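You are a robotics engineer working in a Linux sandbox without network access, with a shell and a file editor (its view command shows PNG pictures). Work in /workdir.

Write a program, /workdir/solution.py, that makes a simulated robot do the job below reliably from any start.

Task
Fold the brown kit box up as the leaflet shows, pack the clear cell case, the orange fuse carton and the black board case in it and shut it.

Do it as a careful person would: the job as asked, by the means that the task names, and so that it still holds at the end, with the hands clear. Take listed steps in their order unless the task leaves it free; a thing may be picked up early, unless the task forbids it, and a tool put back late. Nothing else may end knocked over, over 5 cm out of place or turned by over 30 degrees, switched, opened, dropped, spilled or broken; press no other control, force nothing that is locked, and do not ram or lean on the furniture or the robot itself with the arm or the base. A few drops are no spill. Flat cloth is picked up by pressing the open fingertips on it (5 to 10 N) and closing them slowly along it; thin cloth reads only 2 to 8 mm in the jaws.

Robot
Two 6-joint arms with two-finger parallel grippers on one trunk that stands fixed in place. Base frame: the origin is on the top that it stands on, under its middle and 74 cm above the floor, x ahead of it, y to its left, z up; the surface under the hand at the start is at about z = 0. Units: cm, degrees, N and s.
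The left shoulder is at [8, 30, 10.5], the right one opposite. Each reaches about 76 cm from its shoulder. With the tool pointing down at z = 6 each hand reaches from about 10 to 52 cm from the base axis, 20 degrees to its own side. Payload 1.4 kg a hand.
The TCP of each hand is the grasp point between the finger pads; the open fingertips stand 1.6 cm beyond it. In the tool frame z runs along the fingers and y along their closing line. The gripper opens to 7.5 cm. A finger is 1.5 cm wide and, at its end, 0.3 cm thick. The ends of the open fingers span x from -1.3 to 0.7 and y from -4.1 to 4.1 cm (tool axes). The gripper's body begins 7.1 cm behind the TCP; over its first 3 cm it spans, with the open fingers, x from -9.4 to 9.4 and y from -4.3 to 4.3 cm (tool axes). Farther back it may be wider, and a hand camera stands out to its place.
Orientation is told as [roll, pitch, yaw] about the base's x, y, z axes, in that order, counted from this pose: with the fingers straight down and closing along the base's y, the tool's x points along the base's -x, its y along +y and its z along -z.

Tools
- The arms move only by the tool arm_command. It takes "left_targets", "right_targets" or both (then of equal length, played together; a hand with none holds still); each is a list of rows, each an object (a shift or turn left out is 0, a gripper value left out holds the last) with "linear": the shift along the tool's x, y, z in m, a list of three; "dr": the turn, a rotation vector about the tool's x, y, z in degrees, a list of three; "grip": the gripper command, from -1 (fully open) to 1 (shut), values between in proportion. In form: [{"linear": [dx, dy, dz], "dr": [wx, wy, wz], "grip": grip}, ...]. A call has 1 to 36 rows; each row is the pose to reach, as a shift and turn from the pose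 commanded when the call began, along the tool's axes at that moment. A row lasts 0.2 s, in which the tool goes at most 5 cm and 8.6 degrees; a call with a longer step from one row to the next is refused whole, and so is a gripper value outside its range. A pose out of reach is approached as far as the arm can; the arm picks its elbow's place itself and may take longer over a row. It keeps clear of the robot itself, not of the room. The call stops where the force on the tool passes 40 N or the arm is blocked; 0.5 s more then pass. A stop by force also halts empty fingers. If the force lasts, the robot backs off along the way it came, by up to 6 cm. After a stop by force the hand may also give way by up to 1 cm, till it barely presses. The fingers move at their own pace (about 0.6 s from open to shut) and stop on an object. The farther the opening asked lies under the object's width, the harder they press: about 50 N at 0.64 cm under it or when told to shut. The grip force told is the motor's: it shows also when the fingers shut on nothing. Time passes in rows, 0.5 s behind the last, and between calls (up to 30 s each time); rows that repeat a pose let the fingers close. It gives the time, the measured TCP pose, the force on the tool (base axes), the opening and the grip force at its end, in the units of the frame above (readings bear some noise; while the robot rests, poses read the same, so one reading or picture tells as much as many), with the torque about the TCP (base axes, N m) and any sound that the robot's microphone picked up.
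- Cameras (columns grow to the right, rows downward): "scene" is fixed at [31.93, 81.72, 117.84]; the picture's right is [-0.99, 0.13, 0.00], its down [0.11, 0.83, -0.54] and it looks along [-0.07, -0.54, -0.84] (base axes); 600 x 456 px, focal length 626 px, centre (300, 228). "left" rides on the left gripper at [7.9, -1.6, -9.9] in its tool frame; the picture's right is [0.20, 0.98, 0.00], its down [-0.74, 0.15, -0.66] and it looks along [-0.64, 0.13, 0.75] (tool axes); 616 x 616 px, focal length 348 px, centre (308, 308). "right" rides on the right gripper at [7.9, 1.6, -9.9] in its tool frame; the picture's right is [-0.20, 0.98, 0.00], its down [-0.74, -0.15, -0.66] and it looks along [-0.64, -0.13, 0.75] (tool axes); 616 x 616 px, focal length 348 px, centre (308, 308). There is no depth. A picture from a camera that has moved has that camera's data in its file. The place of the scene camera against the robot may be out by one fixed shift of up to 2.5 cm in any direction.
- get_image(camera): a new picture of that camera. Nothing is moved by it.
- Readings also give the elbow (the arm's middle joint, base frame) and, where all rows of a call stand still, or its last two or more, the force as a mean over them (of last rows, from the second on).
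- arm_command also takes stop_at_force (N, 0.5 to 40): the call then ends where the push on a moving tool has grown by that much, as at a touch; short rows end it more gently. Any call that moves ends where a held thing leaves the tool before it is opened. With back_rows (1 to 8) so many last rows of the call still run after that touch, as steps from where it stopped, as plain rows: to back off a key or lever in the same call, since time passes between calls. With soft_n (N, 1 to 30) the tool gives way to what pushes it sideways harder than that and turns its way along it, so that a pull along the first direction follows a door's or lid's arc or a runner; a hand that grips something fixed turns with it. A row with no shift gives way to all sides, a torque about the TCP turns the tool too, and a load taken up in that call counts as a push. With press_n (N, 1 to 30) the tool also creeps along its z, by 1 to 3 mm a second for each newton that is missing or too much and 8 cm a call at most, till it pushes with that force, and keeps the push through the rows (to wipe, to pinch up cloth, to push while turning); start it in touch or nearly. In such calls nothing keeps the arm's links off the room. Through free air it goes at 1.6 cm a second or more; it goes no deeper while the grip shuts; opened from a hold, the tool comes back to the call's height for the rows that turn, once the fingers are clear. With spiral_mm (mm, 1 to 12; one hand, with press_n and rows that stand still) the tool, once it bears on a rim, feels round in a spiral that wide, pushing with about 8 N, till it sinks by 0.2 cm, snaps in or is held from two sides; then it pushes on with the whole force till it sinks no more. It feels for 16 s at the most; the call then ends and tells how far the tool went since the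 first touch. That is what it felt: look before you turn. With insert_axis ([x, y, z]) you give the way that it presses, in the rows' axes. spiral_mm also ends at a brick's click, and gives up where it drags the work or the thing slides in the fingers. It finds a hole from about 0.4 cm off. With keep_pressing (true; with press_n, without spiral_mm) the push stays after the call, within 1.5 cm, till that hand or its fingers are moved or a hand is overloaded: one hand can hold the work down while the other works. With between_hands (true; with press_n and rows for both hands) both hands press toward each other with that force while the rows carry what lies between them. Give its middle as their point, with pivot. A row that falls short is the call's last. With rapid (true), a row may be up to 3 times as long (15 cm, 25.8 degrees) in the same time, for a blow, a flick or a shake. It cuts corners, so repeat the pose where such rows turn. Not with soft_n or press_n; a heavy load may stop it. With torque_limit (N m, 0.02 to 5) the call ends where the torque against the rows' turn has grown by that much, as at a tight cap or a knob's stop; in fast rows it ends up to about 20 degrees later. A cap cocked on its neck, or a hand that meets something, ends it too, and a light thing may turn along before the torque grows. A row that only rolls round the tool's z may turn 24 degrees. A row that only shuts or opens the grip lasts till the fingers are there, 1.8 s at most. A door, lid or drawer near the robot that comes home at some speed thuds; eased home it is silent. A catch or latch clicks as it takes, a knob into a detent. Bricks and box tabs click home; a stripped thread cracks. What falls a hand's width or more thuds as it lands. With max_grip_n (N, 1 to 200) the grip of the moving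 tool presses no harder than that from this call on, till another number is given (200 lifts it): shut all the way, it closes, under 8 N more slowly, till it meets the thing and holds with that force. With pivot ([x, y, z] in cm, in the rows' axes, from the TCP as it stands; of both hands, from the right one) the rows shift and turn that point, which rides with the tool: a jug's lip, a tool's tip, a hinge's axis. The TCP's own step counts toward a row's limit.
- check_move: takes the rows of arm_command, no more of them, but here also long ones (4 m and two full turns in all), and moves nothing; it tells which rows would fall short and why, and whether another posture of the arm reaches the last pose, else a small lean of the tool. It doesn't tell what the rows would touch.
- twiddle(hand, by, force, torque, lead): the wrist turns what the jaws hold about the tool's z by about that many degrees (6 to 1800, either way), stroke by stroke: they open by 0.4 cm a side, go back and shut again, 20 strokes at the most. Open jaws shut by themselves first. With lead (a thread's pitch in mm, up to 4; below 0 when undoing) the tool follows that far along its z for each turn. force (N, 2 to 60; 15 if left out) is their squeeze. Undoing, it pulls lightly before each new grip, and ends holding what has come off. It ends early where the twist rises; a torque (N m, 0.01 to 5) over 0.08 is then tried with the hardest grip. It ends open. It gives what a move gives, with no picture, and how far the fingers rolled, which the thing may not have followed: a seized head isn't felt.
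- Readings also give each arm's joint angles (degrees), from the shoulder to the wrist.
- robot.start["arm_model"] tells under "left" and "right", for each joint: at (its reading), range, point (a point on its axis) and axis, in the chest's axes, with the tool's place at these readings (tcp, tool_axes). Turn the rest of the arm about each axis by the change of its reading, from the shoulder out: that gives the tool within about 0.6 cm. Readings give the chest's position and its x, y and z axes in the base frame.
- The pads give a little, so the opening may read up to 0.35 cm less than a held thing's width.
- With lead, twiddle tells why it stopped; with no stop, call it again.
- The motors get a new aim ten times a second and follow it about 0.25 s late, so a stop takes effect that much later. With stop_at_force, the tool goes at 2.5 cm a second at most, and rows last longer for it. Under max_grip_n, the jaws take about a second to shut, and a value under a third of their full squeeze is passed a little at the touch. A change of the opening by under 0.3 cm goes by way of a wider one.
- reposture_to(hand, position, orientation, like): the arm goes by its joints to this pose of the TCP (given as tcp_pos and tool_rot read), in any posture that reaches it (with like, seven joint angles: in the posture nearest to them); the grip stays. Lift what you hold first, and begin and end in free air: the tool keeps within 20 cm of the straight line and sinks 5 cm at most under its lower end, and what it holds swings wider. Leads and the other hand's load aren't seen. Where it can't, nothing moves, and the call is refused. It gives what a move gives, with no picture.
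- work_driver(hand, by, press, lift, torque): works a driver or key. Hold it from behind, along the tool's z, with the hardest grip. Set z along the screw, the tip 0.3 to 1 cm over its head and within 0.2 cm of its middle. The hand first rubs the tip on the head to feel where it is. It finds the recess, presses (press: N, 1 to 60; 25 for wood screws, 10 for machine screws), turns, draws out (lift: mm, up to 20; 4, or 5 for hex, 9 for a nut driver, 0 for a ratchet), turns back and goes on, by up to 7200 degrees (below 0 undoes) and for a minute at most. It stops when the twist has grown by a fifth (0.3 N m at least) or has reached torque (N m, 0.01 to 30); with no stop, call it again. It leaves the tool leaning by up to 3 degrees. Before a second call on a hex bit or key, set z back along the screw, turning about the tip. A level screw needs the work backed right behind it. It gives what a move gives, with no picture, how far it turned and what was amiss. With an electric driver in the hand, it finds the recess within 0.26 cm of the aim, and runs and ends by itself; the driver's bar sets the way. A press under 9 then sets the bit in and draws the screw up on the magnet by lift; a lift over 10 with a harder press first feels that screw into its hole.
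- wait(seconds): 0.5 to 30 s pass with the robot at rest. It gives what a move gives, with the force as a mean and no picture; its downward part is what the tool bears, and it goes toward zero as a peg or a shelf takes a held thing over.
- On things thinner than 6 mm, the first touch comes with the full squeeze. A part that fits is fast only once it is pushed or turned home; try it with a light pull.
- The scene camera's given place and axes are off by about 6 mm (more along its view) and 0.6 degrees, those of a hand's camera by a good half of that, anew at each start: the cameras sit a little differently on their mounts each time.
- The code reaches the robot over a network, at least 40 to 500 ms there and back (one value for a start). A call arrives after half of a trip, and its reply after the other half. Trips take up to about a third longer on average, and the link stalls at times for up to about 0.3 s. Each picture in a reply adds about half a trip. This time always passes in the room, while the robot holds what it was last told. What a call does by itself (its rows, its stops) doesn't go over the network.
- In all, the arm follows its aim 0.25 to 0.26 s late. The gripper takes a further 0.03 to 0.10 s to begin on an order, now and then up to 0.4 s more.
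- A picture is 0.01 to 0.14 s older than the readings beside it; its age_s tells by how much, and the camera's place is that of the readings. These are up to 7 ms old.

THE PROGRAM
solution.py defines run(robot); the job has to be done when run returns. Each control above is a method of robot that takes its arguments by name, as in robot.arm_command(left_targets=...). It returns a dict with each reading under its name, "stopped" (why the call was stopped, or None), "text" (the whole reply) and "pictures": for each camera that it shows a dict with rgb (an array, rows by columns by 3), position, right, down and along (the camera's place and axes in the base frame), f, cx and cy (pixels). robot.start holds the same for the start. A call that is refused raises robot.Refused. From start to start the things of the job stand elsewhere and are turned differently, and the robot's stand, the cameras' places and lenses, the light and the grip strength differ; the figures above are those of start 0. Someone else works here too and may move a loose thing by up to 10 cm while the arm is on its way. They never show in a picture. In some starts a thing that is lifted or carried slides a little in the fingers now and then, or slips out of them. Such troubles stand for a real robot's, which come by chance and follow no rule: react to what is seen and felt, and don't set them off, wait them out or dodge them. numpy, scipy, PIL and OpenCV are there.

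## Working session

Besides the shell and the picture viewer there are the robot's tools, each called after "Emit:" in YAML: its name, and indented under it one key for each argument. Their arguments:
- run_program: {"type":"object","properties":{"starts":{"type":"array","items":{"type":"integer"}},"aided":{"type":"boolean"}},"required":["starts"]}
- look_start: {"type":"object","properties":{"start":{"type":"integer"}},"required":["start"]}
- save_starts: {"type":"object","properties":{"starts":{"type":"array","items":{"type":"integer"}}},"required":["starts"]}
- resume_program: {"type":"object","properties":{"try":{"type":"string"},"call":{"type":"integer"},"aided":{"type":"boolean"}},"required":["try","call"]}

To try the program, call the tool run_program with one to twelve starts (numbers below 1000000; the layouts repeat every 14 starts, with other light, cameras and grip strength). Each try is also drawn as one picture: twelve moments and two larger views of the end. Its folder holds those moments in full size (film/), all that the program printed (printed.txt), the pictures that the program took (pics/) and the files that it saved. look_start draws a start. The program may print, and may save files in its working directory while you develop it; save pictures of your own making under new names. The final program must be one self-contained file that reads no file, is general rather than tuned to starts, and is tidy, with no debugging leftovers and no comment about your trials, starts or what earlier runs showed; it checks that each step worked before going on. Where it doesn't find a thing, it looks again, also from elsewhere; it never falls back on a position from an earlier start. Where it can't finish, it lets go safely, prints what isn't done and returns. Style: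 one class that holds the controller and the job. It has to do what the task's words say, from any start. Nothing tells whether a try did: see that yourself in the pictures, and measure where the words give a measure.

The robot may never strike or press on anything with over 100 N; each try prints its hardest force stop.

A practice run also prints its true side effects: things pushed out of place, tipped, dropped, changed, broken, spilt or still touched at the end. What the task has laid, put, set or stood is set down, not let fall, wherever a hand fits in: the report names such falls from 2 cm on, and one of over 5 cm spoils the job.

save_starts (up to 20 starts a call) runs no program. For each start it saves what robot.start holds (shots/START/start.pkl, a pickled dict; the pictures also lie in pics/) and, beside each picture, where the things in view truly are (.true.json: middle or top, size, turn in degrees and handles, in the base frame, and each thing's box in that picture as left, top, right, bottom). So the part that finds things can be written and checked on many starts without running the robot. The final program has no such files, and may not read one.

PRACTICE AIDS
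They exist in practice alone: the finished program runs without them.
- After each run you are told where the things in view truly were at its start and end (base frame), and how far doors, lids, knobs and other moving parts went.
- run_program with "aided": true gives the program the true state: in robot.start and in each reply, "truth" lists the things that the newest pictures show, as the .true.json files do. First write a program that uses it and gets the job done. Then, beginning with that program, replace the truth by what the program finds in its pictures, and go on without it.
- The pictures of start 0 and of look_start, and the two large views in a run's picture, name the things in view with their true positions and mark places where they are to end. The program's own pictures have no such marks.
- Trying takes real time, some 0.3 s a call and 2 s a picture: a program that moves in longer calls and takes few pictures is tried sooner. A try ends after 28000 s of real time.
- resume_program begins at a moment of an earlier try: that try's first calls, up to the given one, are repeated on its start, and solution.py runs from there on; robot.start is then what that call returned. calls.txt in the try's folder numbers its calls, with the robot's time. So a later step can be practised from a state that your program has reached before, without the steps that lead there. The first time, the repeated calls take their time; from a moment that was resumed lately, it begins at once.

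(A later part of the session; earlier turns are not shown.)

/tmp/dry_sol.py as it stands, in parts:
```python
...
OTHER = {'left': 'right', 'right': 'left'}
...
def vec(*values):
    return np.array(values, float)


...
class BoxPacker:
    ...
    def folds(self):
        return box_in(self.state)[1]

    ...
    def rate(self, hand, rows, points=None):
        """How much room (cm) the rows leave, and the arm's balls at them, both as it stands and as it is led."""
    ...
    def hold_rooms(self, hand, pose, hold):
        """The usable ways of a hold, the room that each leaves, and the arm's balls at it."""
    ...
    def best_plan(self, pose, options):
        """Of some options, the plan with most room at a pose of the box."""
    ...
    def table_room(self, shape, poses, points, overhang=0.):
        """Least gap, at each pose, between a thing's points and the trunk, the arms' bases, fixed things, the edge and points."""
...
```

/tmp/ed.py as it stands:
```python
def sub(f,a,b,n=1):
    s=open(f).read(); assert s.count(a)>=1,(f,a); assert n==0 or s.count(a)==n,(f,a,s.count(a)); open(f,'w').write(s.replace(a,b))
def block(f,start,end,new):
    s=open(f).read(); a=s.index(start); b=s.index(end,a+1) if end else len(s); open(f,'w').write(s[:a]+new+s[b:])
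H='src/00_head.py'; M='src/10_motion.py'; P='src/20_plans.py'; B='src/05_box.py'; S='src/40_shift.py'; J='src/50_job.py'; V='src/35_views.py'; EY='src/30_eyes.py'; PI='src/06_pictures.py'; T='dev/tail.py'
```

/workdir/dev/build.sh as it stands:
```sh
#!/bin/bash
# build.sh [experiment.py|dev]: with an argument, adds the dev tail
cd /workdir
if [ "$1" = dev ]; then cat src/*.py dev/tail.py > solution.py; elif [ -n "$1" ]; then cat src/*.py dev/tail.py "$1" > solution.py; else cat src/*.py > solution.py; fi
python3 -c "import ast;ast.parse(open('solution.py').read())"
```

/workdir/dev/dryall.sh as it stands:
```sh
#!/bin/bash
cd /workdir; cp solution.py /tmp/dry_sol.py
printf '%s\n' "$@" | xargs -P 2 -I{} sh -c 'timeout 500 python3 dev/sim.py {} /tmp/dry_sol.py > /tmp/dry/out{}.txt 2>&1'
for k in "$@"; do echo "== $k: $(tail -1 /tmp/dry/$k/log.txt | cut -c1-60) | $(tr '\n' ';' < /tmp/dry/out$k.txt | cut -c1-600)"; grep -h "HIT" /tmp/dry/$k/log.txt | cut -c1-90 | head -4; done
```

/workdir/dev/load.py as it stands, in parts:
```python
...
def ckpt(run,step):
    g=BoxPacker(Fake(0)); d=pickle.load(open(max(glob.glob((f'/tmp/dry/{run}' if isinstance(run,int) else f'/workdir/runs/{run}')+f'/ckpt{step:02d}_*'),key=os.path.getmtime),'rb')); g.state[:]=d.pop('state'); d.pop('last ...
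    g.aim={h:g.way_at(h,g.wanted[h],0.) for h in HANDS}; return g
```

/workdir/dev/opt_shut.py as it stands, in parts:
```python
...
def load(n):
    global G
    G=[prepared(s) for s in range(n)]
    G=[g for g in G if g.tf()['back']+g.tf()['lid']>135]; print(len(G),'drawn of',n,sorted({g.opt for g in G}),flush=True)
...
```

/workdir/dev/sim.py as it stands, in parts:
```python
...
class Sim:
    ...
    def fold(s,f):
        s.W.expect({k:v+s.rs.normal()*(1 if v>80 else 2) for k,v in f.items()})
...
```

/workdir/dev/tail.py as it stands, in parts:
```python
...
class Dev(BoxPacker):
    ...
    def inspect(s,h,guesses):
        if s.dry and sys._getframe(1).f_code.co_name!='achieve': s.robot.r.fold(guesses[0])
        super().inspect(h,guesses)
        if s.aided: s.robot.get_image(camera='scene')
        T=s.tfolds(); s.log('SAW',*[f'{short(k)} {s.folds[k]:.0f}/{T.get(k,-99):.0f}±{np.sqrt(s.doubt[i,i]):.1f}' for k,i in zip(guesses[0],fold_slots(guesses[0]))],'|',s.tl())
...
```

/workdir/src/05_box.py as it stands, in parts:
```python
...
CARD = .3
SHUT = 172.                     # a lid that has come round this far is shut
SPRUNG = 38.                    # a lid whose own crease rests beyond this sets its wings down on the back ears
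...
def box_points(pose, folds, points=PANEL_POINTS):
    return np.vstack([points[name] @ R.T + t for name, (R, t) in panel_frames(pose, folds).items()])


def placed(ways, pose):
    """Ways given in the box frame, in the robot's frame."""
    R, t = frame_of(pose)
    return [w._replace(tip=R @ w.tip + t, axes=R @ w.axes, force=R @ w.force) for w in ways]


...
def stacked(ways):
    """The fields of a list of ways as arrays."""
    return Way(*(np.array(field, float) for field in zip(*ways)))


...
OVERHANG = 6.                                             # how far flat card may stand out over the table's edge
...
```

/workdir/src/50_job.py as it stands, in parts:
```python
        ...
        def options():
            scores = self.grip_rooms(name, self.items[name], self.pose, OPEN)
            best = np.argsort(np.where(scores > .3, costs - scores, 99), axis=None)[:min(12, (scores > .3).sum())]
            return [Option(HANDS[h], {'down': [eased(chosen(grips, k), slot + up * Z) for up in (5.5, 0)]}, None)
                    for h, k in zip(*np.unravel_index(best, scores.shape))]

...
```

```bash
cd /workdir; export OMP_NUM_THREADS=1; python - <<'E'
exec(open('/tmp/ed.py').read())
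sub(T,"s.robot.r.fold(guesses[0])","s.robot.r.fold({'back':52,'lid':54,'flap':75} if os.environ.get('SPRING') and s.made.count('shut')==1 and s.made[-1]=='shut' else guesses[0])")
E
bash dev/build.sh dev; SPRING=1 bash dev/dryall.sh 0 3 2>&1 | tail; grep "STEP 2[1-9]\|SAW\|station" /tmp/dry/0/log.txt | tail -22 | cut -c1-150
```

```text
== 0: #1040 t1800 END cpu97 pics174  | The box is folded, packed and shut.;
== 3: #1094 t1895 END cpu95 pics184  | reopen: no hand can move the box;reopen: no hand can move the box;reopen: no hand can move the box;The box is folded, packed and shut.;
#835 t1430     ! ['HIT right block -0.8'] [-0.6, -0.4, 0.3] [-0.7, 0.2, 0.4]
#683 t1183   station pack 0.68 [  24.1   12.  -103.5] cpu2.9
#700 t1212   station pack 0.48 [  24.1   12.  -103.5] cpu3.9
#701 t1213   station pack 0.48 [  24.1   12.  -103.5] cpu4.0
#717 t1238   station pack 0.06 [17.5  2.5 15. ] cpu4.1
#718 t1238   station pack 0.06 [17.5  2.5 15. ] cpu3.9
#771 t1317 STEP 21 shut shut_lid cpu68 pics137
#771 t1317   station shut -0.48 [  22.5   10.  -177. ] cpu9.3
#834 t1431 SAW back 52/50±0.6 lid 43/56±0.7 flap 75/74±6.2 | lid=56 flap=74
#839 t1440 SAW back 55/54±1.5 lid 54/54±1.4 flap 77/77±2.0 | back=54 lid=54 flap=77
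#839 t1440 STEP 22 reopen reopen_lid cpu80 pics146
#839 t1440   station reopen 1.35 [24.  3. 55.] cpu0.4
#892 t1529 SAW back 14/14±0.9 lid 14/14±1.1 flap 23/22±1.9 | back=14 lid=14 flap=22
#892 t1529 STEP 23 flap fold_wing cpu82 pics153
#892 t1529   station flap 1.31 [ 24.  18. -95.] cpu0.6
#948 t1621 SAW flap 67/67±1.3 back 17/16±1.8 | back=16 flap=67
#948 t1621 STEP 24 lid raise_back cpu84 pics160
#948 t1621   station lid 1.47 [  24.   12. -105.] cpu0.4
#980 t1677 SAW back 45/48±0.8 lid 7/4±1.1 | back=48 lid=4
#980 t1677 STEP 25 shut shut_lid cpu86 pics166
#980 t1677   station shut -0.47 [ 23.5   3.5 195. ] cpu8.8
#1031 t1773 SAW back 85/87±0.8 lid 93/91±1.0 flap 88/89±6.2 | back=87 lid=91 flap=89
#1038 t1792 SAW back 84/84±1.4 lid 92/95±1.5 flap 88/88±6.2 | back=84 lid=95
```

```bash
cd /workdir; awk '/STEP 21/{p=1} p' /tmp/dry/3/log.txt | grep -v "  see\|  item" | cut -c1-170 | head -75;  awk '/STEP 21/{p=1} p' /tmp/dry/0/log.txt | grep  "PLAN\| slide " | cut -c1-170 | head -30
```

```text
#810 t1386 STEP 21 shut shut_lid cpu63 pics144
#810 t1386   station shut -9.0 None cpu8.4
#810 t1386   station shut -0.58 [  26.    6. -180.] cpu5.7
#810 t1386  slide left [0.  9.3 1.7] [ 0.  0. -1.] 32 [ 26.   6. 180.]
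#815 t1397   slide l [0.1 9.2 2.2] e[ 0.1 -0.1 -0.5] F[-1.  0.  0.] w2.6 | 
#816 t1398   slide l [0.1 9.2 1.2] e[ 0.1 -0.1 -0.5] F[-1.  0.  0.] w0.0 | 
#826 t1414   slide l [0.  9.3 7.3] e[0.  0.  0.6] F[1. 0. 0.] w2.6 | box[  25.9    5.4 -179.5]
#828 t1415 PLAN shut [ 26.1   5.9 180.2] -0.2 left [16.4 -4.5 14.9] [-0.3  0.3 -0.9] -1 hold[-2.5  6.   2.6][ 0.2 -0.1 -1. ] hold[ 7.2 -4.6  1.9][-0.4 -0.4 -0.8]
#834 t1428   take r [-2.5  6.1  3. ] e[-0.   0.1 -0.6] F[ 1. -0.  0.] w0.0 | 
#835 t1430     ! ['HIT right block -0.8'] [-0.6, -0.4, 0.3] [-0.7, 0.2, 0.4]
#835 t1430   take r [-3.9  6.7 -1.2] e[-1.4  0.7 -3.8] F[ 1. -0.  0.] w0.0 | 
#840 t1440   take l [16.3 -4.8 14.9] e[-0.1 -0.3 -0.1] F[1. 0. 0.] w6.8 | 
#841 t1441   behind l [15.9 -4.5  9.9] e[ 0.  0. -0.] F[1. 0. 0.] w6.8 | 
#843 t1447   draw l [-3.4 -4.7 11. ] e[-0.2 -0.2 -0.7] F[1. 0. 0.] w6.8 | 
#844 t1450   draw_lid r [-6.6  6.4  7.2] e[-0.3  0.2 -0.3] F[ 1. -0.  0.] w0.0 | 
#850 t1461   swing f6 l [-4.8 -5.   8.5] e[ 0.4 -0.5 -1. ] F[1. 0. 0.] w6.8 | 
#853 t1471   draw_lid r [ 7.1 -4.5  1.3] e[-0.1  0.1 -0.7] F[ 1. -0.  0.] w0.0 | 
#854 t1473   cradle l [-2.4 -4.8  7.8] e[ 0.6 -0.3 -0.8] F[1. 0. 0.] w6.0 r [ 6.4 -4.3  1.5] e[-0.7  0.3 -0.4] F[ 1. -0.  0.] w0.0 | 
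#855 t1475   squeeze l [ 0.3 -5.5  7.1] e[ 3.2 -1.  -0.8] F[1. 0. 0.] w5.6 r [ 5.3 -4.   2.1] e[-1.9  0.6  0.1] F[ 1. -0.  0.] w0.0 | 
#856 t1476   squeeze l [ 0.5 -5.4  7.1] e[ 3.1 -0.9 -0.5] F[1. 0. 0.] w4.7 r [ 5.3 -4.   2.1] e[-1.9  0.6  0.1] F[ 1. -0.  0.] w0.0 | 
#857 t1477   squeeze l [ 1.1 -5.5  6.8] e[ 3.2 -1.  -0.6] F[1. 0. 0.] w3.7 r [ 5.3 -4.   2.1] e[-1.9  0.6  0.1] F[ 1. -0.  0.] w0.0 | 
#858 t1478   tuck l [-0.7 -5.1  4.3] e[ 2.  -0.6 -0.5] F[1. 0. 0.] w3.7 r [ 5.3 -4.   2.1] e[-1.9  0.6  0.1] F[ 1. -0.  0.] w0.0 | 
#859 t1481   press l [-2.7 -5.6  3. ] e[ 1.2 -1.1 -1.6] F[1. 0. 0.] w5.4 r [ 7.1 -4.5  1.3] e[-0.1  0.1 -0.7] F[ 1. -0.  0.] w0.0 | 
#860 t1482   shut_lid r [ 8.2 -4.7  5.8] e[ 0.1 -0.   0.6] F[ 1. -0.  0.] w0.0 | 
#873 t1509 SAW back 49/46±0.7 lid 48/52±0.7 flap 73/74±6.1 | lid=52 flap=74
#878 t1518 SAW back 51/51±0.8 lid 52/52±1.0 flap 75/76±1.8 | back=51 flap=76
#878 t1518 STEP 22 reopen reopen_lid cpu80 pics153
#878 t1518   station reopen 1.36 [24.  3. 55.] cpu0.4
#878 t1518  slide left [0.  9.3 1.7] [ 0.  0. -1.] 28 [24.  3. 55.]
#883 t1528   slide l [0.  9.3 2.1] e[ 0.  -0.  -0.6] F[1. 0. 0.] w2.6 | 
#884 t1530   slide l [0.  9.2 1.1] e[ 0.  -0.1 -0.6] F[1. 0. 0.] w0.0 | 
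#893 t1544   slide l [-0.2  9.4  7.1] e[-0.2  0.1  0.4] F[-1.  0.  0.] w2.6 | box[23.9  2.6 55.7]
#895 t1544 PLAN reopen [24.1  3.1 55.3] 1.8 left [-0.6  4.5 17.5] [ 0.  -0.4 -0.9] 0 hold[-2.5 -6.   2.5][ 0.4 -0.  -0.9]
#901 t1559   take r [-2.6 -6.2  3. ] e[-0.1 -0.2 -0.5] F[-0.  1.  0.] w0.0 | 
#902 t1561   take r [-6.5 -6.2 -1.1] e[-4.  -0.2 -3.6] F[-0.  1.  0.] w0.0 | 
#906 t1566   take l [-0.6  4.3 17.1] e[-0.  -0.2 -0.4] F[-1.  0.  0.] w0.0 | 
#907 t1567   front l [-0.5  4.4 10.6] e[ 0.  -0.1  0.2] F[-1.  0.  0.] w0.0 | 
#909 t1574   open l [20.   5.   0.7] e[-0.   0.5 -0.7] F[-1.  0.  0.] w0.0 | 
#919 t1584   unbend f11 l [24.2  7.1 -2.1] e[ 0.4  2.6 -2.7] F[-1.  0.  0.] w0.0 | 
#921 t1592   off l [16.   4.5  9.4] e[0.  0.  0.4] F[-1.  0.  0.] w0.0 | 
#930 t1605 SAW back 12/12±1.1 lid 13/13±1.4 flap 23/23±3.7 | back=12 lid=13 flap=23
#930 t1605 STEP 23 flap fold_wing cpu82 pics160
#930 t1605   station flap 1.0 [ 24.  18. -95.] cpu0.6
#930 t1605  slide left [0.  9.3 1.7] [-0.3  0.  -0.9] 37 [ 24.  18. -95.]
#934 t1612   slide l [-0.   9.4  2.4] e[-0.   0.1 -0.3] F[-1.  0.  0.] w2.6 | 
#935 t1614   slide l [-0.   9.4  1.4] e[-0.   0.1 -0.3] F[-1.  0.  0.] w0.0 | 
#946 t1630   slide l [0.  9.4 7.3] e[0.  0.1 0.6] F[ 0. -1.  0.] w2.6 | box[ 23.6  17.4 -94.6]
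#948 t1631 PLAN flap [ 24.1  17.7 -94.7] 1.2 right [26.7 -3.   6. ] [-0.6  0.  -0.8] 0 hold[15.6 -3.   0.3][ 0.5 -0.3 -0.8]
#952 t1637   take l [14.6 -3.2  4.3] e[ 0.1 -0.2 -0.4] F[ 0. -1.  0.] w0.0 | 
#957 t1646   take r [26.7 -3.3  6. ] e[-0.  -0.3 -0. ] F[-0. -1.  0.] w0.0 | 
#958 t1649   under r [23.7 -2.8  1.2] e[-0.2  0.2  0.1] F[-0. -1.  0.] w0.0 | 
#959 t1650   down r [24.2 -3.   0. ] e[ 0.2 -0.  -0.5] F[-0. -1.  0.] w0.0 | 
#960 t1651   fold_wing l [15.5 -3.2  1.6] e[ 0.  -0.2 -0.4] F[ 0. -1.  0.] w0.0 | 
#961 t1655   fold_wing l [13.5 -0.4 -5.6] e[-2.1  2.6 -5.9] F[ 0. -1.  0.] w0.0 | 
#973 t1666   sweep f7 r [16.5 -2.6  2.7] e[-5.7  0.4  1.1] F[-0. -1.  0.] w0.0 | 
#975 t1675   back r [24.1 -3.   6.8] e[-0.  -0.   0.4] F[-0. -1.  0.] w0.0 | 
#982 t1694 SAW flap 62/61±1.4 back 15/15±1.2 | back=15 flap=61
#982 t1694 STEP 24 lid raise_back cpu84 pics166
#982 t1694   station lid 1.47 [  24.   12. -105.] cpu0.3
#982 t1694  slide left [0.  9.3 1.7] [ 0.  0. -1.] 6 [  24.   12. -105.]
#987 t1705   slide l [-0.3  9.4  2.2] e[-0.3  0.1 -0.5] F[ 0. -1.  0.] w2.6 | 
#988 t1707   slide l [-0.3  9.4  1.2] e[-0.3  0.1 -0.5] F[ 0. -1.  0.] w0.0 | 
#992 t1713   slide l [-0.   9.3  7.3] e[-0.   0.   0.6] F[ 1. -0.  0.] w2.6 | box[  23.3   11.2 -104.3]
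#994 t1714 PLAN lid [  23.8   11.6 -104.2] 1.9 right [23.6 -2.4  8. ] [-0.3  0.3 -0.9] 0 hold[-2.5  6.   2.6][ 0.4  0.2 -0.9]
#998 t1719   take l [-2.4  5.9  3.2] e[ 0.1 -0.1 -0.4] F[ 1. -0.  0.] w0.0 | 
#999 t1721   take l [-3.9  4.  -0.1] e[-1.4 -2.  -2.7] F[ 1. -0.  0.] w0.0 | 
#1003 t1726   take r [23.8 -2.3  7.6] e[ 0.2  0.  -0.4] F[-0. -1.  0.] w0.0 | 
#1004 t1728   under r [23.7 -2.3  0.6] e[ 0.1  0.1 -0.4] F[-0. -1.  0.] w0.0 | 
#1006 t1734   raise r [ 3.7 -3.  14. ] e[-1.4 -0.   0.1] F[-0. -1.  0.] w0.0 | 
#1008 t1743   back r [20.3 -2.4 14.2] e[ 0.2 -0.1  0.4] F[-0. -1.  0.] w0.0 | 
#1014 t1752 SAW back 39/51±0.6 lid 20/2±0.8 | back=51 lid=2
#1014 t1752 STEP 25 shut shut_lid cpu85 pics172
#1014 t1752   station shut -0.07 [  22.5   11.5 -169.5] cpu3.7
#1014 t1752  slide left [0.  9.3 1.7] [ 0.  0. -1.] 15 [  22.5   11.5 -169.5]
#1019 t1762   slide l [-0.   9.3  2.1] e[-0.  -0.  -0.6] F[ 1. -0.  0.] w2.6 | 
#771 t1317  slide left [ 0.  -9.3  1.7] [ 0.  0. -1.] 37 [ 22.5  10.  183. ]
#775 t1321   slide l [-0.  -9.2  2.1] e[-0.   0.1 -0.6] F[ 0. -1.  1.] w2.6 | 
#776 t1323   slide l [-0.  -9.2  1.1] e[-0.   0.1 -0.6] F[ 0. -1.  1.] w0.0 | 
#787 t1340   slide l [-0.1 -9.4  7.1] e[-0.1 -0.1  0.4] F[-0.  1.  1.] w2.6 | box[  22.6   10.4 -177.4]
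#789 t1340 PLAN shut [  22.8    9.9 -177. ] 0.2 left [16.3 -4.5 14.8] [-0.3  0.3 -0.9] -1 hold[-2.5  6.   2.6][ 0.3 -0.5 -0.8] hold[ 7.2 -4.6  1.9][-0.4 -0.4 -0.8]
#839 t1440  slide left [0.  9.3 1.7] [ 0.  0. -1.] 28 [  24.    3. -305.]
#844 t1450   slide l [0.2 9.3 2.2] e[ 0.2  0.  -0.5] F[-0.  1.  1.] w2.6 | 
#845 t1451   slide l [0.2 9.3 1.2] e[ 0.2  0.  -0.5] F[-0.  1.  1.] w0.0 | 
#854 t1465   slide l [-0.1  9.3  7.1] e[-0.1  0.   0.4] F[-0. -1.  1.] w2.6 | box[23.8  3.1 54.8]
#856 t1466 PLAN reopen [24.   2.6 55.4] 1.9 left [-0.6  4.5 17.5] [ 0.  -0.2 -1. ] 0 hold[-2.5 -6.   2.5][ 0.4 -0.2 -0.9]
#892 t1529  slide left [0.  9.3 1.7] [ 0.  0. -1.] 35 [ 24.  18. -95.]
#897 t1540   slide l [0.1 9.3 2.3] e[ 0.1  0.  -0.4] F[-0. -1.  1.] w2.6 | 
#898 t1542   slide l [0.1 9.4 1.3] e[ 0.1  0.1 -0.4] F[-0. -1.  1.] w0.0 | 
#909 t1558   slide l [0.1 9.3 7.2] e[ 0.1 -0.   0.5] F[1. 0. 1.] w2.6 | box[ 24.1  18.5 -95.6]
#911 t1559 PLAN flap [ 24.1  18.  -94.7] 1.2 right [26.7 -2.7  6. ] [-0.6  0.1 -0.8] 0 hold[15.6 -3.   0.3][ 0.5 -0.3 -0.8]
#948 t1621  slide left [0.  9.3 1.7] [ 0.  0. -1.] 6 [  24.   12. -105.]
#953 t1631   slide l [0.  9.2 2.2] e[ 0.  -0.1 -0.5] F[1. 0. 1.] w2.6 | 
#954 t1633   slide l [0.1 9.2 1.2] e[ 0.1 -0.1 -0.5] F[1. 0. 1.] w0.0 | 
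#958 t1639   slide l [0.2 9.2 7.2] e[ 0.2 -0.1  0.5] F[1. 0. 1.] w2.6 | box[  24.    12.5 -105.3]
#960 t1640 PLAN lid [  24.1   12.  -104.5] 1.9 right [23.6 -2.4  8. ] [-0.3  0.3 -0.9] 0 hold[-2.5  6.   2.6][ 0.4  0.2 -0.9]
#980 t1677  slide left [0.  9.3 1.7] [ 0.  0. -1.] 16 [  23.5    3.5 -165. ]
#985 t1688   slide l [0.2 9.2 2.2] e[ 0.2 -0.1 -0.5] F[1. 0. 1.] w2.6 | 
#986 t1690   slide l [0.2 9.1 1.2] e[ 0.2 -0.2 -0.5] F[1. 0. 1.] w0.0 | 
#992 t1699   slide l [0.  9.2 7.3] e[ 0.  -0.1  0.6] F[-0.  1.  1.] w2.6 | box[  23.3    3.8 -165.1]
#994 t1700 PLAN shut [  23.6    3.4 -164.6] 0.0 right [16.8  4.5 13.2] [ 0.  -0.3 -1. ] 1 hold[-2.5 -6.   2.5][ 0.3  0.5 -0.8] hold[7.2 4.6 1.9][-0.4  0.4 -0.8]
```

```bash
cd /workdir; sed -n 1,175p src/40_shift.py
```

```text
    # ------------------------------------------------------------ moving the box about
    def table_room(self, shape, poses, points, overhang=0.):
        """Least gap, at each pose, between a thing's points and the trunk, the arms' bases, fixed things, the edge and points."""
        world = shape @ inverse(about(Z, poses[:, 2])) + (poses * vec(1, 1, 0))[:, None]
        gap = np.minimum(np.hypot(world[..., 0], world[..., 1]) - 5.5, self.ground_room(world, overhang))
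        bases = np.hypot(world[..., 0] - 6, np.maximum(np.abs(np.abs(world[..., 1]) - 30) - 6, 0)) - 4.5
        gap = np.where(shape[:, 2] > .8, np.minimum(gap, bases), gap).min(1)
        if len(points):
            gap = np.minimum(gap, gaps(world, np.zeros(len(shape)), points, np.zeros(len(points))) - .7)
        return gap

    def grid_room(self, grid):
        """The room that the box, and a hand on one of its sides, have at each pose of a grid."""
        shape, things = box_points((0, 0, 0), self.folds), self.obstacles('box') * vec(1, 1, 0)
        low, high = (self.table_room(point[None], GROUND.reshape(-1, 3), things, OVERHANG).reshape(GROUND.shape[:2]) for point in (0 * Z, Z))
        handles = [9.3 * SIDE[hand] * Y[None] for hand in HANDS if self.folds[hand + ' side'] >= 55]

        def least(gap, points):
            return np.array([self.cell(gap + 9, points @ about(Z, layer[0, 0, 2]).T + layer[..., None, :]).min(-1, initial=99) - 9
                             for layer in grid])

        room = np.minimum(least(low, shape[shape[:, 2] <= .8][::2]), least(high, shape[shape[:, 2] > .8][::2]))
        return np.minimum(room, np.max([least(high, point) - 5 for point in handles], 0)) if handles else room

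    def box_routes(self):
        """A grid of poses round the box's own, the toil of sliding it to each, and the node before each on that way."""
        spans = [np.arange(np.floor(min(low - now, 0) / step), max(high - now, 0) / step + 1) * step
                 for now, step, low, high in zip(self.pose, GRID, (11, -39), (41, 39))]
        grid = self.pose + np.stack(np.meshgrid(np.arange(0, 1 if self.is_flat() else 360, GRID[2]), *spans, indexing='ij'), -1)[..., [1, 2, 0]]
        room, poses = self.grid_room(grid).ravel(), grid.reshape(-1, 3)
        toil, graph = 1 + np.maximum(2.5 - room, 0) ** 2 / 2 + 30 * np.maximum(-room, 0), 0
        for step in product((-1, 0, 1), (-1, 0, 1), (0,) if self.is_flat() else (-1, 0, 1)):
            ends = node_at(grid, poses + step * GRID)
            weights = .75 * np.linalg.norm(step) * (toil + toil[ends])
            graph = graph + sparse.csr_matrix((weights, (np.arange(len(ends)), ends)), (len(ends),) * 2)
        return grid, *sparse.csgraph.dijkstra(graph, indices=node_at(grid, self.pose), return_predecessors=True)

    def box_route(self, goal):
        """Poses that take the box to a goal with as much room as can be had on a short way."""
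        grid, _, before = self.box_routes()
        nodes = [node_at(grid, goal)]
        while before[nodes[-1]] >= 0:
            nodes.append(before[nodes[-1]])
        poses = np.vstack([grid.reshape(-1, 3)[nodes[::-1]], goal])
        poses[:, 2] = np.unwrap(poses[:, 2], period=360)
        poses[1:-1] = (poses[:-2] + poses[1:-1] + poses[2:]) / 3
        return glide(poses)

    def box_grips(self):
        """Ways to take hold of the box: a standing side between the jaws, or else two fingertips on the flat card."""
        if self.is_flat():
            return [Way(vec(x, 0, CARD), about(heading(a), lean) @ tool_axes(-Z, heading(a)), OPEN, -9 * Z)
                    for x in (4.5, -2, 12) for a in range(0, 360, 45) for lean in (0, 20, -20)]
        return [Way(vec(0, 9.3 * SIDE[hand], 1.7), about(Y, lean) @ tool_axes(-Z, closing * Y), 2.6 if self.packed else 3.5)
                for hand in HANDS if self.folds[hand + ' side'] >= 55 for closing in (1, -1) for lean in (0, 20, -20, 35, -35)]

    def shift_box(self, goal, within):
        """Slides the box over the table to a pose, taking hold as often as it needs."""
        for attempt in range(10):
            if self.is_flat():
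                goal = vec(goal[0], goal[1], self.pose[2])
            if distance(self.pose, goal) < within + .1 * attempt:
                return
            poses, things, best = self.box_route(goal), self.obstacles('box'), (0, None)
            card = box_points((0, 0, 0), self.folds)
            for hand, grip in product(HANDS, self.box_grips()):
                room, arm = self.rate(hand, riding(grip, poses), things)
                room[0] = min(room[0], self.rate(hand, riding(eased(grip, 5 * Z), poses[:1]))[0][0])
                count = np.argmin(np.r_[room, 0] > .7)
                if count > 1:
                    tall = card[card[:, 2] > 4.6] @ about(Z, poses[0, 2]).T + poses[0] * vec(1, 1, 0)
                    clear = gaps(arm[0, 0, WRIST:], BALLS[WRIST:, 4], tall, np.zeros(len(tall))) if len(tall) else 3
                    score = count + min(room[:count].min(), clear, 3) / 2 - 8 * (1 + grip.axes[2, 2]) - .3 * abs(grip.tip[0] - 4.5) + 4
                    if score > best[0] and clear > 0:
                        best = score, (hand, grip, poses[:count])
            if best[1] is None:
                raise Trouble('no hand can move the box')
            self.slide(*best[1])
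        raise Trouble('the box does not get to its place')

    def slide(self, hand, grip, poses):
        """Leads the box along some poses by one grip."""
        pinch, above = not grip.force.any(), eased(grip, 5 * Z)
        held = grip._replace(width=0.) if pinch else grip
        self.make_way(hand, riding(grip, poses[::2]))
        self.travel(hand, placed([above], self.pose)[0])
        self.confirm_box(hand)
        self.work({hand: [above, eased(grip, Z)]}, 1.5)
        self.work({hand: [eased(grip), held, held]}, .4, max_grip_n=30)
        poses, lead = poses + np.linspace(1, 0, len(poses))[:, None] * wrap(self.pose - poses[0]), np.zeros(3)
        for part in [poses[k:k + 4] for k in range(1, len(poses), 4)] + [poses[-1:]]:
            ways = [placed([held], pose + lead)[0] for pose in part]
            self.move({hand: ways if pinch else dragging(ways, part[-1] - self.pose)}, 1.5 if pinch else 1.)
            self.pose = pose_held(self.here(hand), grip)
            lead = np.clip(lead + .8 * wrap(part[-1] - self.pose), -vec(3, 3, 12), vec(3, 3, 12))
        self.work({hand: [eased(held), eased(grip), eased(grip), above]})
        self.loosen(vec(.8, .8, 3) if pinch else LOOSE)
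        if not any([self.see_box(self.snap(camera)) for camera in ((hand,) if pinch else ('scene', hand))]):
            self.find_box()

    # ------------------------------------------------------------ carrying the things
    def grip_rooms(self, name, pose, box_pose, width):
        """The room that each hand has with each grip of a thing at a pose, and on its way down to it."""
        card, edges = (box_points(box_pose, self.folds, points) for points in (PANEL_POINTS, PANEL_EDGES))
        near = np.vstack([edges[edges[:, 2] > 1.5]] + [item_points(other, at) for other, at in self.items.items() if other != name])
        grips = all_placed(item_grips(name)[0], pose)
        grips = grips._replace(width=np.maximum(grips.width, width))
        room = np.min([[self.rate(hand, eased(grips, up * Z), card[card[:, 2] > 4.6])[0] for hand in HANDS] for up in (0, 5.5)], 0)
        return np.minimum(np.minimum(room, 2), 2 * finger_room(grips, near) + .2)

    def carry_choices(self, name, goal, box_pose):
        """Room, hand, grip and end pose for taking a thing to a goal, the best first."""
        start, (grips, costs) = self.items[name], item_grips(name)
        at_start, choices = self.grip_rooms(name, start, box_pose, self.opening(name)), []
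        for turn in wrap(goal[2] - start[2]) + vec(0, 180, -180):
            end = vec(goal[0], goal[1], start[2] + turn)
            room = np.minimum(at_start, self.grip_rooms(name, end, box_pose, 0))
            choices += [(room[h, k] - costs[k] - abs(turn) / 300, room[h, k], HANDS[h], chosen(grips, k), end)
                        for h, k in np.argwhere(room > .3)]
        return [choice[1:] for choice in sorted(choices, key=lambda choice: -choice[0])]

    def carry_plan(self, name, goal, box_pose, tries=90):
        """The lowest way of taking a thing to a goal, or None."""
        start, points = self.items[name], self.obstacles(name, box_pose)
        tall, shape = points[points[:, 2] > 4.6], item_points(name, (0, 0, 0))
        choices, random, best = self.carry_choices(name, goal, box_pose), np.random.default_rng(0), None
        for attempt in range(tries * bool(choices)):
            room, hand, grip, end = choices[random.integers(min(len(choices), 1 + attempt // 3))]
            stops = round_the_base(hand, start, end, (23, 18, 28)[attempt % 3])
            poses = glide([start, *stops + random.normal(size=3) * min(attempt, 20) * vec(.35, .35, 1), end], 2, 8)
            low = np.interp(self.table_room(shape * vec(1, 1, 0), poses, points * vec(1, 1, 0), 9), (3, 7), (5, 2))
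            levels, free = np.array([low, 0 * low + 11, 0 * low + 17.5]), []
            for heights, middle in zip(levels, (4, 8.5, 15)):
                gap = self.table_room(shape + middle * Z, poses, tall)
                arm = self.rate(hand, eased(riding(grip, poses), heights[:, None] * Z), tall)[0]
                free.append((gap > min(.8, gap[[0, -1]].min() - .2)) & (arm > min(.5, room - .2)))
                if free[0].all():
                    return Carry(room, hand, grip, poses, low)
            taken = ndimage.maximum_filter1d(np.argmax(free, 0), 5), np.arange(len(poses))
            if np.array(free)[taken].all() and (best is None or levels[taken].sum() < best.heights.sum() - 20):
                best = Carry(room, hand, grip, poses, levels[taken])
        return best

    def in_box(self, pose):
        """A pose in the box frame."""
        R, t = frame_of(self.pose)
        return R.T @ (pose * vec(1, 1, 0) - t) + wrap(2 * (pose[2] - self.pose[2])) / 2 * Z

    def lies_in_box(self, name):
        return (np.abs(self.in_box(self.items[name])[:2]) < (6.4, 9.15)).all()

    def opening(self, name):
        """How wide the jaws may open round a thing where it lies."""
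        return ITEMS[name].size[1] + 1.2 if self.lies_in_box(name) else OPEN

    def confirm_item(self, name, hand):
        """Corrects a thing's place from where a hand is, and tells by how much."""
        before = self.items[name]
        share, pose = self.see_item(name, self.snap(hand), CARD * self.lies_in_box(name))
        if share < .35:
            del self.items[name]
            raise Trouble(f'the {name} is not where it was')
        self.items[name] = vec(pose[0], pose[1], before[2] + wrap(2 * (pose[2] - before[2])) / 2)
        return distance(self.items[name], before)

    def holds_item(self, name, hand):
        return abs(self.readings[hand + '_gripper_width'] + .15 - ITEMS[name].size[1]) < .7

    def carry(self, name, goal, into_box=False):
        """Picks a thing up, sets it down at a goal (one in the box frame, if it is to go into the box) and looks at it there."""
        def at(pose, height, width):
            return placed([grip._replace(tip=grip.tip + height * Z, width=width)], pose)[0]

        def goal_now():
            R, t = frame_of(self.pose)
```

```bash
cd /workdir; export OMP_NUM_THREADS=1; awk '/STEP 25/{p=1} p' /tmp/dry/3/log.txt | grep -v "  item\|squeeze\|take\|  slide" | cut -c1-170 | tail -42; ls /tmp/dry/3/ckpt2*; grep -n "def ckpt" -A12 dev/load.py
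```

```text
#1014 t1752 STEP 25 shut shut_lid cpu85 pics172
#1014 t1752   station shut -0.07 [  22.5   11.5 -169.5] cpu3.7
#1018 t1761   see left True 100 0 d [-0. -0. -0.] err [ 0.3  0.5 -0.3] 
#1028 t1773   see left True 105 0 d [ 0.  -0.  -0.2] err [ 0.3  0.4 -0.3] 
#1028 t1773 PLAN shut [  22.5   11.5 -169.7] 0.3 left [15.7 -4.5 14. ] [-0.3  0.3 -0.9] -1 hold[-2.5  6.   2.6][ 0.1 -0.2 -1. ] hold[ 7.2 -4.6  1.9][-0.4 -0.4 -0.8]
#1033 t1783   see right True 62 0 d [ 0.  -0.   0.1] err [ 0.3  0.4 -0.2] 
#1039 t1795   see left True 228 29 d [-0.   0.  -0.1] err [ 0.3  0.4 -0.2] 
#1041 t1797   behind l [15.1 -4.4  9. ] e[-0.1  0.1  0. ] F[1. 0. 0.] w6.8 | 
#1043 t1803   draw l [-3.6 -4.3 11.3] e[-0.5  0.2 -0.4] F[1. 0. 0.] w6.8 | 
#1044 t1806   draw_lid r [-6.2  6.5  7.3] e[ 0.   0.1 -0.2] F[ 1. -0.  0.] w0.0 | 
#1050 t1817   swing f7 l [-4.8 -5.2  8.5] e[ 0.4 -0.7 -1. ] F[1. 0. 0.] w6.8 | 
#1053 t1827   draw_lid r [ 7.1 -4.7  1.4] e[-0.1 -0.1 -0.5] F[ 1. -0.  0.] w0.0 | 
#1054 t1829   cradle l [-2.4 -4.9  8. ] e[ 0.6 -0.4 -0.6] F[1. 0. 0.] w6.0 r [ 6.4 -4.5  1.7] e[-0.8  0.1 -0.2] F[ 1. -0.  0.] w0.0 | 
#1058 t1834   tuck l [-0.8 -5.2  4.6] e[ 2.  -0.7 -0.1] F[1. 0. 0.] w3.7 r [ 5.1 -4.2  2.3] e[-2.   0.4  0.4] F[ 1. -0.  0.] w0.0 | 
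#1059 t1837   press l [-2.9 -5.6  3.3] e[ 0.9 -1.1 -1.3] F[1. 0. 0.] w5.4 r [ 7.1 -4.7  1.4] e[-0.1 -0.1 -0.5] F[ 1. -0.  0.] w0.0 | 
#1060 t1838   shut_lid r [ 8.2 -4.7  5.8] e[ 0.1 -0.   0.7] F[ 1. -0.  0.] w0.0 | 
#1068 t1858   see left True 242 10 d [-0.  -0.  -0.1] err [ 0.3  0.4 -0.3] {'back': 87, 'lid': 76, 'flap': 71}
#1071 t1860   see left True 129 1 d [-0.   0.2  0.1] err [ 0.2  0.6 -0.2] {'back': 87, 'lid': 84, 'flap': 75}
#1072 t1861 SAW back 87/87±1.0 lid 84/92±1.2 flap 75/89±1.8 | back=87 lid=92 flap=89
#1077 t1873   see right True 316 0 d [-0.1 -0.1 -0. ] err [ 0.2  0.4 -0.3] {'back': 86, 'lid': 85, 'flap': 88}
#1078 t1874 SAW back 86/88±0.8 lid 85/85±0.8 flap 88/74±6.2 | lid=85 flap=74
#1078 t1874 STEP 26 reopen reopen_lid cpu92 pics181
#1078 t1874   station reopen 0.54 [ 22.5  -1.5 -62.5] cpu0.5
#1078 t1874 LET GO Trouble('no hand can move the box')
#1084 t1884   search scene True [  22.4   11.3 -169.8] err [ 0.3  0.3 -0.4]
#1084 t1884   station reopen 0.64 [ 22.5   0.  -62.5] cpu0.6
#1084 t1884 LET GO Trouble('no hand can move the box')
#1089 t1889   search scene True [  22.4   11.5 -169.9] err [ 0.3  0.4 -0.5]
#1089 t1889   station reopen 0.64 [ 22.5   0.  -62.5] cpu0.6
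#1089 t1889 LET GO Trouble('no hand can move the box')
#1094 t1895   search scene True [  22.5   11.5 -169.7] err [ 0.3  0.4 -0.3]
#1094 t1895 STEP 27 flap fold_wing cpu95 pics184
#1094 t1895 STEP 28 lid raise_back cpu95 pics184
#1094 t1895 STEP 29 shut shut_lid cpu95 pics184
#1094 t1895 END cpu95 pics184 
/tmp/dry/3/ckpt20_757.pkl
/tmp/dry/3/ckpt20_762.pkl
/tmp/dry/3/ckpt21_810.pkl
/tmp/dry/3/ckpt22_878.pkl
/tmp/dry/3/ckpt23_930.pkl
/tmp/dry/3/ckpt24_982.pkl
/tmp/dry/3/ckpt25_1014.pkl
/tmp/dry/3/ckpt26_1078.pkl
/tmp/dry/3/ckpt27_1094.pkl
/tmp/dry/3/ckpt28_1094.pkl
/tmp/dry/3/ckpt29_1094.pkl
20:def ckpt(run,step):
21-    g=BoxPacker(Fake(0)); d=pickle.load(open(max(glob.glob((f'/tmp/dry/{run}' if isinstance(run,int) else f'/workdir/runs/{run}')+f'/ckpt{step:02d}_*'),key=os.path.getmtime),'rb')); g.state[:]=d.pop('state'); d.pop('last'); g.__dict__.update(d); g.readings=dict(g.readings)
22-    g.aim={h:g.way_at(h,g.wanted[h],0.) for h in HANDS}; return g
```

```bash
cd /workdir; export OMP_NUM_THREADS=1; sed -i 's/^SHUT = 172\./SHUT = 165./' src/05_box.py; cat > /tmp/s9.py <<'E'
exec(open('/workdir/dev/load.py').read())
np.set_printoptions(precision=1,suppress=True,linewidth=200)
for run,st in ((3,21),(0,21),(5,21),(9,21),('077_start2',20),('077_start7',20)):
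    g=ckpt(run,st); g.items={}; O=g.options('shut'); print(run,'folds',round(g.folds['back']),round(g.folds['lid']),g.errors['left'][:6],g.errors['right'][:6],len(g.blocks),[len(h.ways.tip) for h in O[0].holds])
    for pose in ((25,2,180),(25,-2,180),(22,0,180),(28,0,180),(21,13,-162),(21,-13,162),(19,4,15)):
        pose=vec(*pose)
        r=[g.rate(o.hand,stacked(placed(sum(o.stages.values(),[]),pose)))[0].min() for o in O]; k=int(np.argmax(r)); o=O[k]
        print('  ',pose,np.sort(r)[::-1][:6],o.hand,[np.sort(g.hold_rooms(OTHER[o.hand],pose,h)[1])[::-1][:2] for h in o.holds],round(g.best_plan(pose,O).room,2),'table',g.table_room(box_points((0,0,0),g.folds)[::2],pose[None],np.zeros((0,3)),OVERHANG))
E
python /tmp/s9.py
```

```text
3 folds 45 1 [ 0.9  0.2  0.2 -4.  -0.4  0.2] [ 0.1 -0.7 -0.4  1.6  2.8 -1.1] 2 [115, 68]
   [ 25.   2. 180.] [ 2.1  2.   2.   0.1 -0.1 -0.1] left [array([-0.4, -0.4]), array([3.6, 3.4])] -0.35 table [1.4]
   [ 25.  -2. 180.] [ 1.2  0.1 -0.2 -0.4 -0.4 -0.4] left [array([ 0.2, -0.3]), array([3.3, 3.2])] -0.6 table [-0.8]
   [ 22.   0. 180.] [ 0.  -0.5 -0.7 -0.7 -0.7 -0.7] left [array([ 0.2, -0.2]), array([3.2, 3.2])] -0.65 table [-1.]
   [ 28.   0. 180.] [ 1.   1.   0.4  0.4 -1.7 -1.9] left [array([-0.4, -0.4]), array([3.8, 3.7])] -1.0 table [-2.]
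   [  21.   13. -162.] [ 1.   0.7 -0.2 -0.4 -0.4 -0.6] left [array([-0.1, -0.3]), array([2.7, 2.6])] -0.39 table [1.1]
   [ 21. -13. 162.] [-1.3 -1.4 -1.5 -1.5 -1.5 -1.6] right [array([-0.1, -0.5]), array([4.3, 4.2])] -1.0 table [1.1]
   [19.  4. 15.] [4.  2.8 2.7 2.7 2.2 1.1] left [array([0.9, 0.3]), array([2.7, 1.7])] 0.26 table [4.7]
0 folds 48 3 [ 0.2 -0.2  1.8  4.5  2.6 -1.1] [-0.2  1.   1.6  0.6  0.6 -1.1] 3 [119, 68]
   [ 25.   2. 180.] [2.3 1.9 1.9 1.8 0.9 0.6] left [array([-0.3, -0.3]), array([4.3, 4.3])] -0.11 table [1.7]
   [ 25.  -2. 180.] [ 0.9  0.6  0.5  0.4 -0.  -0. ] right [array([-0.1, -0.3]), array([4.2, 4.1])] -0.38 table [-1.]
   [ 22.   0. 180.] [ 0.1  0.1  0.  -0.1 -0.2 -0.5] right [array([-0.1, -0.3]), array([3.8, 3.8])] -0.09 table [0.]
   [ 28.   0. 180.] [ 4.   2.2  1.4  0.2  0.2 -1. ] left [array([-0.7, -0.7]), array([4.5, 4.5])] -1.0 table [-1.6]
   [  21.   13. -162.] [ 1.5  1.   1.  -0.2 -1.  -1.3] left [array([ 0.4, -0.7]), array([4. , 3.4])] -0.21 table [1.9]
   [ 21. -13. 162.] [-0.1 -0.3 -0.6 -0.6 -1.6 -1.7] right [array([-0.4, -0.6]), array([4.2, 4.1])] -1.0 table [1.]
   [19.  4. 15.] [5.5 5.5 3.4 3.4 3.4 3.1] left [array([1.1, 0.8]), array([2.6, 2.4])] 0.03 table [6.9]
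5 folds 32 18 [ 0.6 -0.9  3.6 -0.5  0.1  2.1] [-0.1  0.  -0.4  1.8 -0.8  0.1] 2 [106, 68]
   [ 25.   2. 180.] [2.7 2.6 2.1 1.5 0.4 0.3] right [array([ 0.2, -0.1]), array([3.4, 3.2])] -0.17 table [2.3]
   [ 25.  -2. 180.] [ 1.7  1.7  0.5  0.5  0.3 -0. ] left [array([ 0. , -0.3]), array([3.9, 3.7])] -1.0 table [2.3]
   [ 22.   0. 180.] [-0.3 -0.5 -0.5 -0.6 -0.6 -0.7] left [array([0.3, 0. ]), array([3.2, 3.1])] -1.0 table [-0.8]
   [ 28.   0. 180.] [ 1.1  1.1  0.6  0.6  0.2 -1.2] right [array([ 0.1, -0.1]), array([3.5, 3.4])] -1.0 table [3.9]
   [  21.   13. -162.] [ 1.2  0.9  0.5  0.5 -0.9 -1. ] left [array([-0.4, -0.6]), array([2.9, 2.7])] -1.0 table [1.3]
   [ 21. -13. 162.] [ 1.4  1.1  0.9  0.8 -0.8 -1. ] right [array([0.8, 0.4]), array([2.9, 2.6])] -0.53 table [1.3]
   [19.  4. 15.] [4.8 3.7 3.5 3.5 2.5 2. ] left [array([0.7, 0.5]), array([3.3, 2.9])] -0.58 table [4.4]
9 folds 41 8 [-0.5 -0.3 -1.3 -0.2 -0.6 -0.5] [ 0.1 -0.6 -2.8 -0.3  3.5 -3.4] 2 [115, 68]
   [ 25.   2. 180.] [ 1.5  1.3  1.2  0.9 -0.1 -0.2] left [array([0.9, 0.7]), array([3.6, 3.4])] 0.37 table [2.5]
   [ 25.  -2. 180.] [1.9 1.7 1.7 1.4 0.3 0.1] left [array([-0.2, -0.2]), array([3.8, 3.6])] 0.34 table [2.5]
   [ 22.   0. 180.] [-0.9 -1.  -1.3 -1.4 -1.5 -1.9] right [array([0.2, 0.2]), array([4.2, 4.2])] -1.0 table [-0.7]
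   [ 28.   0. 180.] [2.8 2.5 1.7 1.5 0.9 0.9] right [array([0.2, 0.2]), array([4.6, 4.5])] 0.36 table [5.3]
   [  21.   13. -162.] [ 1.2  0.5  0.5 -0.1 -0.5 -0.8] left [array([0.7, 0.2]), array([3. , 2.5])] 0.42 table [1.4]
   [ 21. -13. 162.] [ 1.5  0.3 -0.4 -0.4 -0.7 -1.5] right [array([ 0.3, -0.5]), array([3.8, 3.3])] -0.4 table [1.4]
   [19.  4. 15.] [4.  4.  3.9 2.6 2.1 2.1] left [array([ 0.7, -0. ]), array([3.5, 3.1])] 0.08 table [7.3]
077_start2 folds 48 0 [ 0.2 -0.2  1.4 -0.2  1.3 -0.3] [-0.7 -0.1 -0.   1.7 -2.7  0.2] 3 [55, 68]
   [ 25.   2. 180.] [2.4 2.3 2.3 1.3 0.9 0.7] left [array([-0.5, -0.7]), array([4.8, 4.7])] 0.86 table [2.2]
   [ 25.  -2. 180.] [ 1.   0.9  0.4  0.4  0.1 -0.1] right [array([-0.2, -0.4]), array([3.3, 3.3])] 0.11 table [1.8]
   [ 22.   0. 180.] [ 0.6  0.4  0.1 -0.2 -0.4 -1. ] right [array([-0.2, -0.4]), array([3.2, 3.1])] 0.11 table [-0.5]
   [ 28.   0. 180.] [ 0.6  0.6  0.1  0.1 -0.1 -2.2] right [array([-0.2, -0.4]), array([3.9, 3.8])] -1.0 table [0.1]
   [  21.   13. -162.] [ 1.5  1.2  1.  -0.1 -0.6 -0.6] left [array([0.8, 0.4]), array([3.8, 3.6])] 0.43 table [1.5]
   [ 21. -13. 162.] [ 1.8  1.5  1.1  0.3 -0.8 -1.6] right [array([-0.8, -1.1]), array([3.2, 2.9])] -1.0 table [1.5]
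   [19.  4. 15.] [4.3 3.2 3.2 2.2 1.7 1. ] left [array([0.6, 0.4]), array([4.1, 3.9])] -0.81 table [3.1]
077_start7 folds 47 0 [-0.4  0.8 -0.1  2.9  0.1 -2. ] [ 0.  -0.5  0.7 -0.6 -0.2 -1.9] 2 [99, 68]
   [ 25.   2. 180.] [2.  1.8 1.6 1.  1.  0.6] left [array([-0.3, -0.5]), array([4.3, 4.2])] 0.1 table [1.7]
   [ 25.  -2. 180.] [1.5 0.5 0.3 0.3 0.2 0.2] right [array([-0. , -0.4]), array([4.2, 4.1])] 0.07 table [1.2]
   [ 22.   0. 180.] [ 0.7  0.7  0.6 -0.  -0.1 -0.2] right [array([0.8, 0.4]), array([4.2, 4. ])] 0.06 table [-0.7]
   [ 28.   0. 180.] [ 3.1  2.2  0.8 -0.5 -0.5 -0.7] left [array([-0.6, -0.6]), array([4.4, 4.3])] -0.47 table [-0.8]
   [  21.   13. -162.] [ 1.1  1.1  0.9  0.6 -0.5 -1.1] left [array([-0.6, -0.7]), array([4. , 3.5])] -1.0 table [1.3]
   [ 21. -13. 162.] [ 1.7  1.3  0.1 -0.4 -0.5 -1.3] right [array([-0.4, -0.7]), array([3.9, 3.6])] -1.0 table [1.3]
   [19.  4. 15.] [4.8 4.8 3.6 3.1 3.1 2.5] left [array([0.7, 0.4]), array([2.4, 1.9])] 0.15 table [6.4]
```

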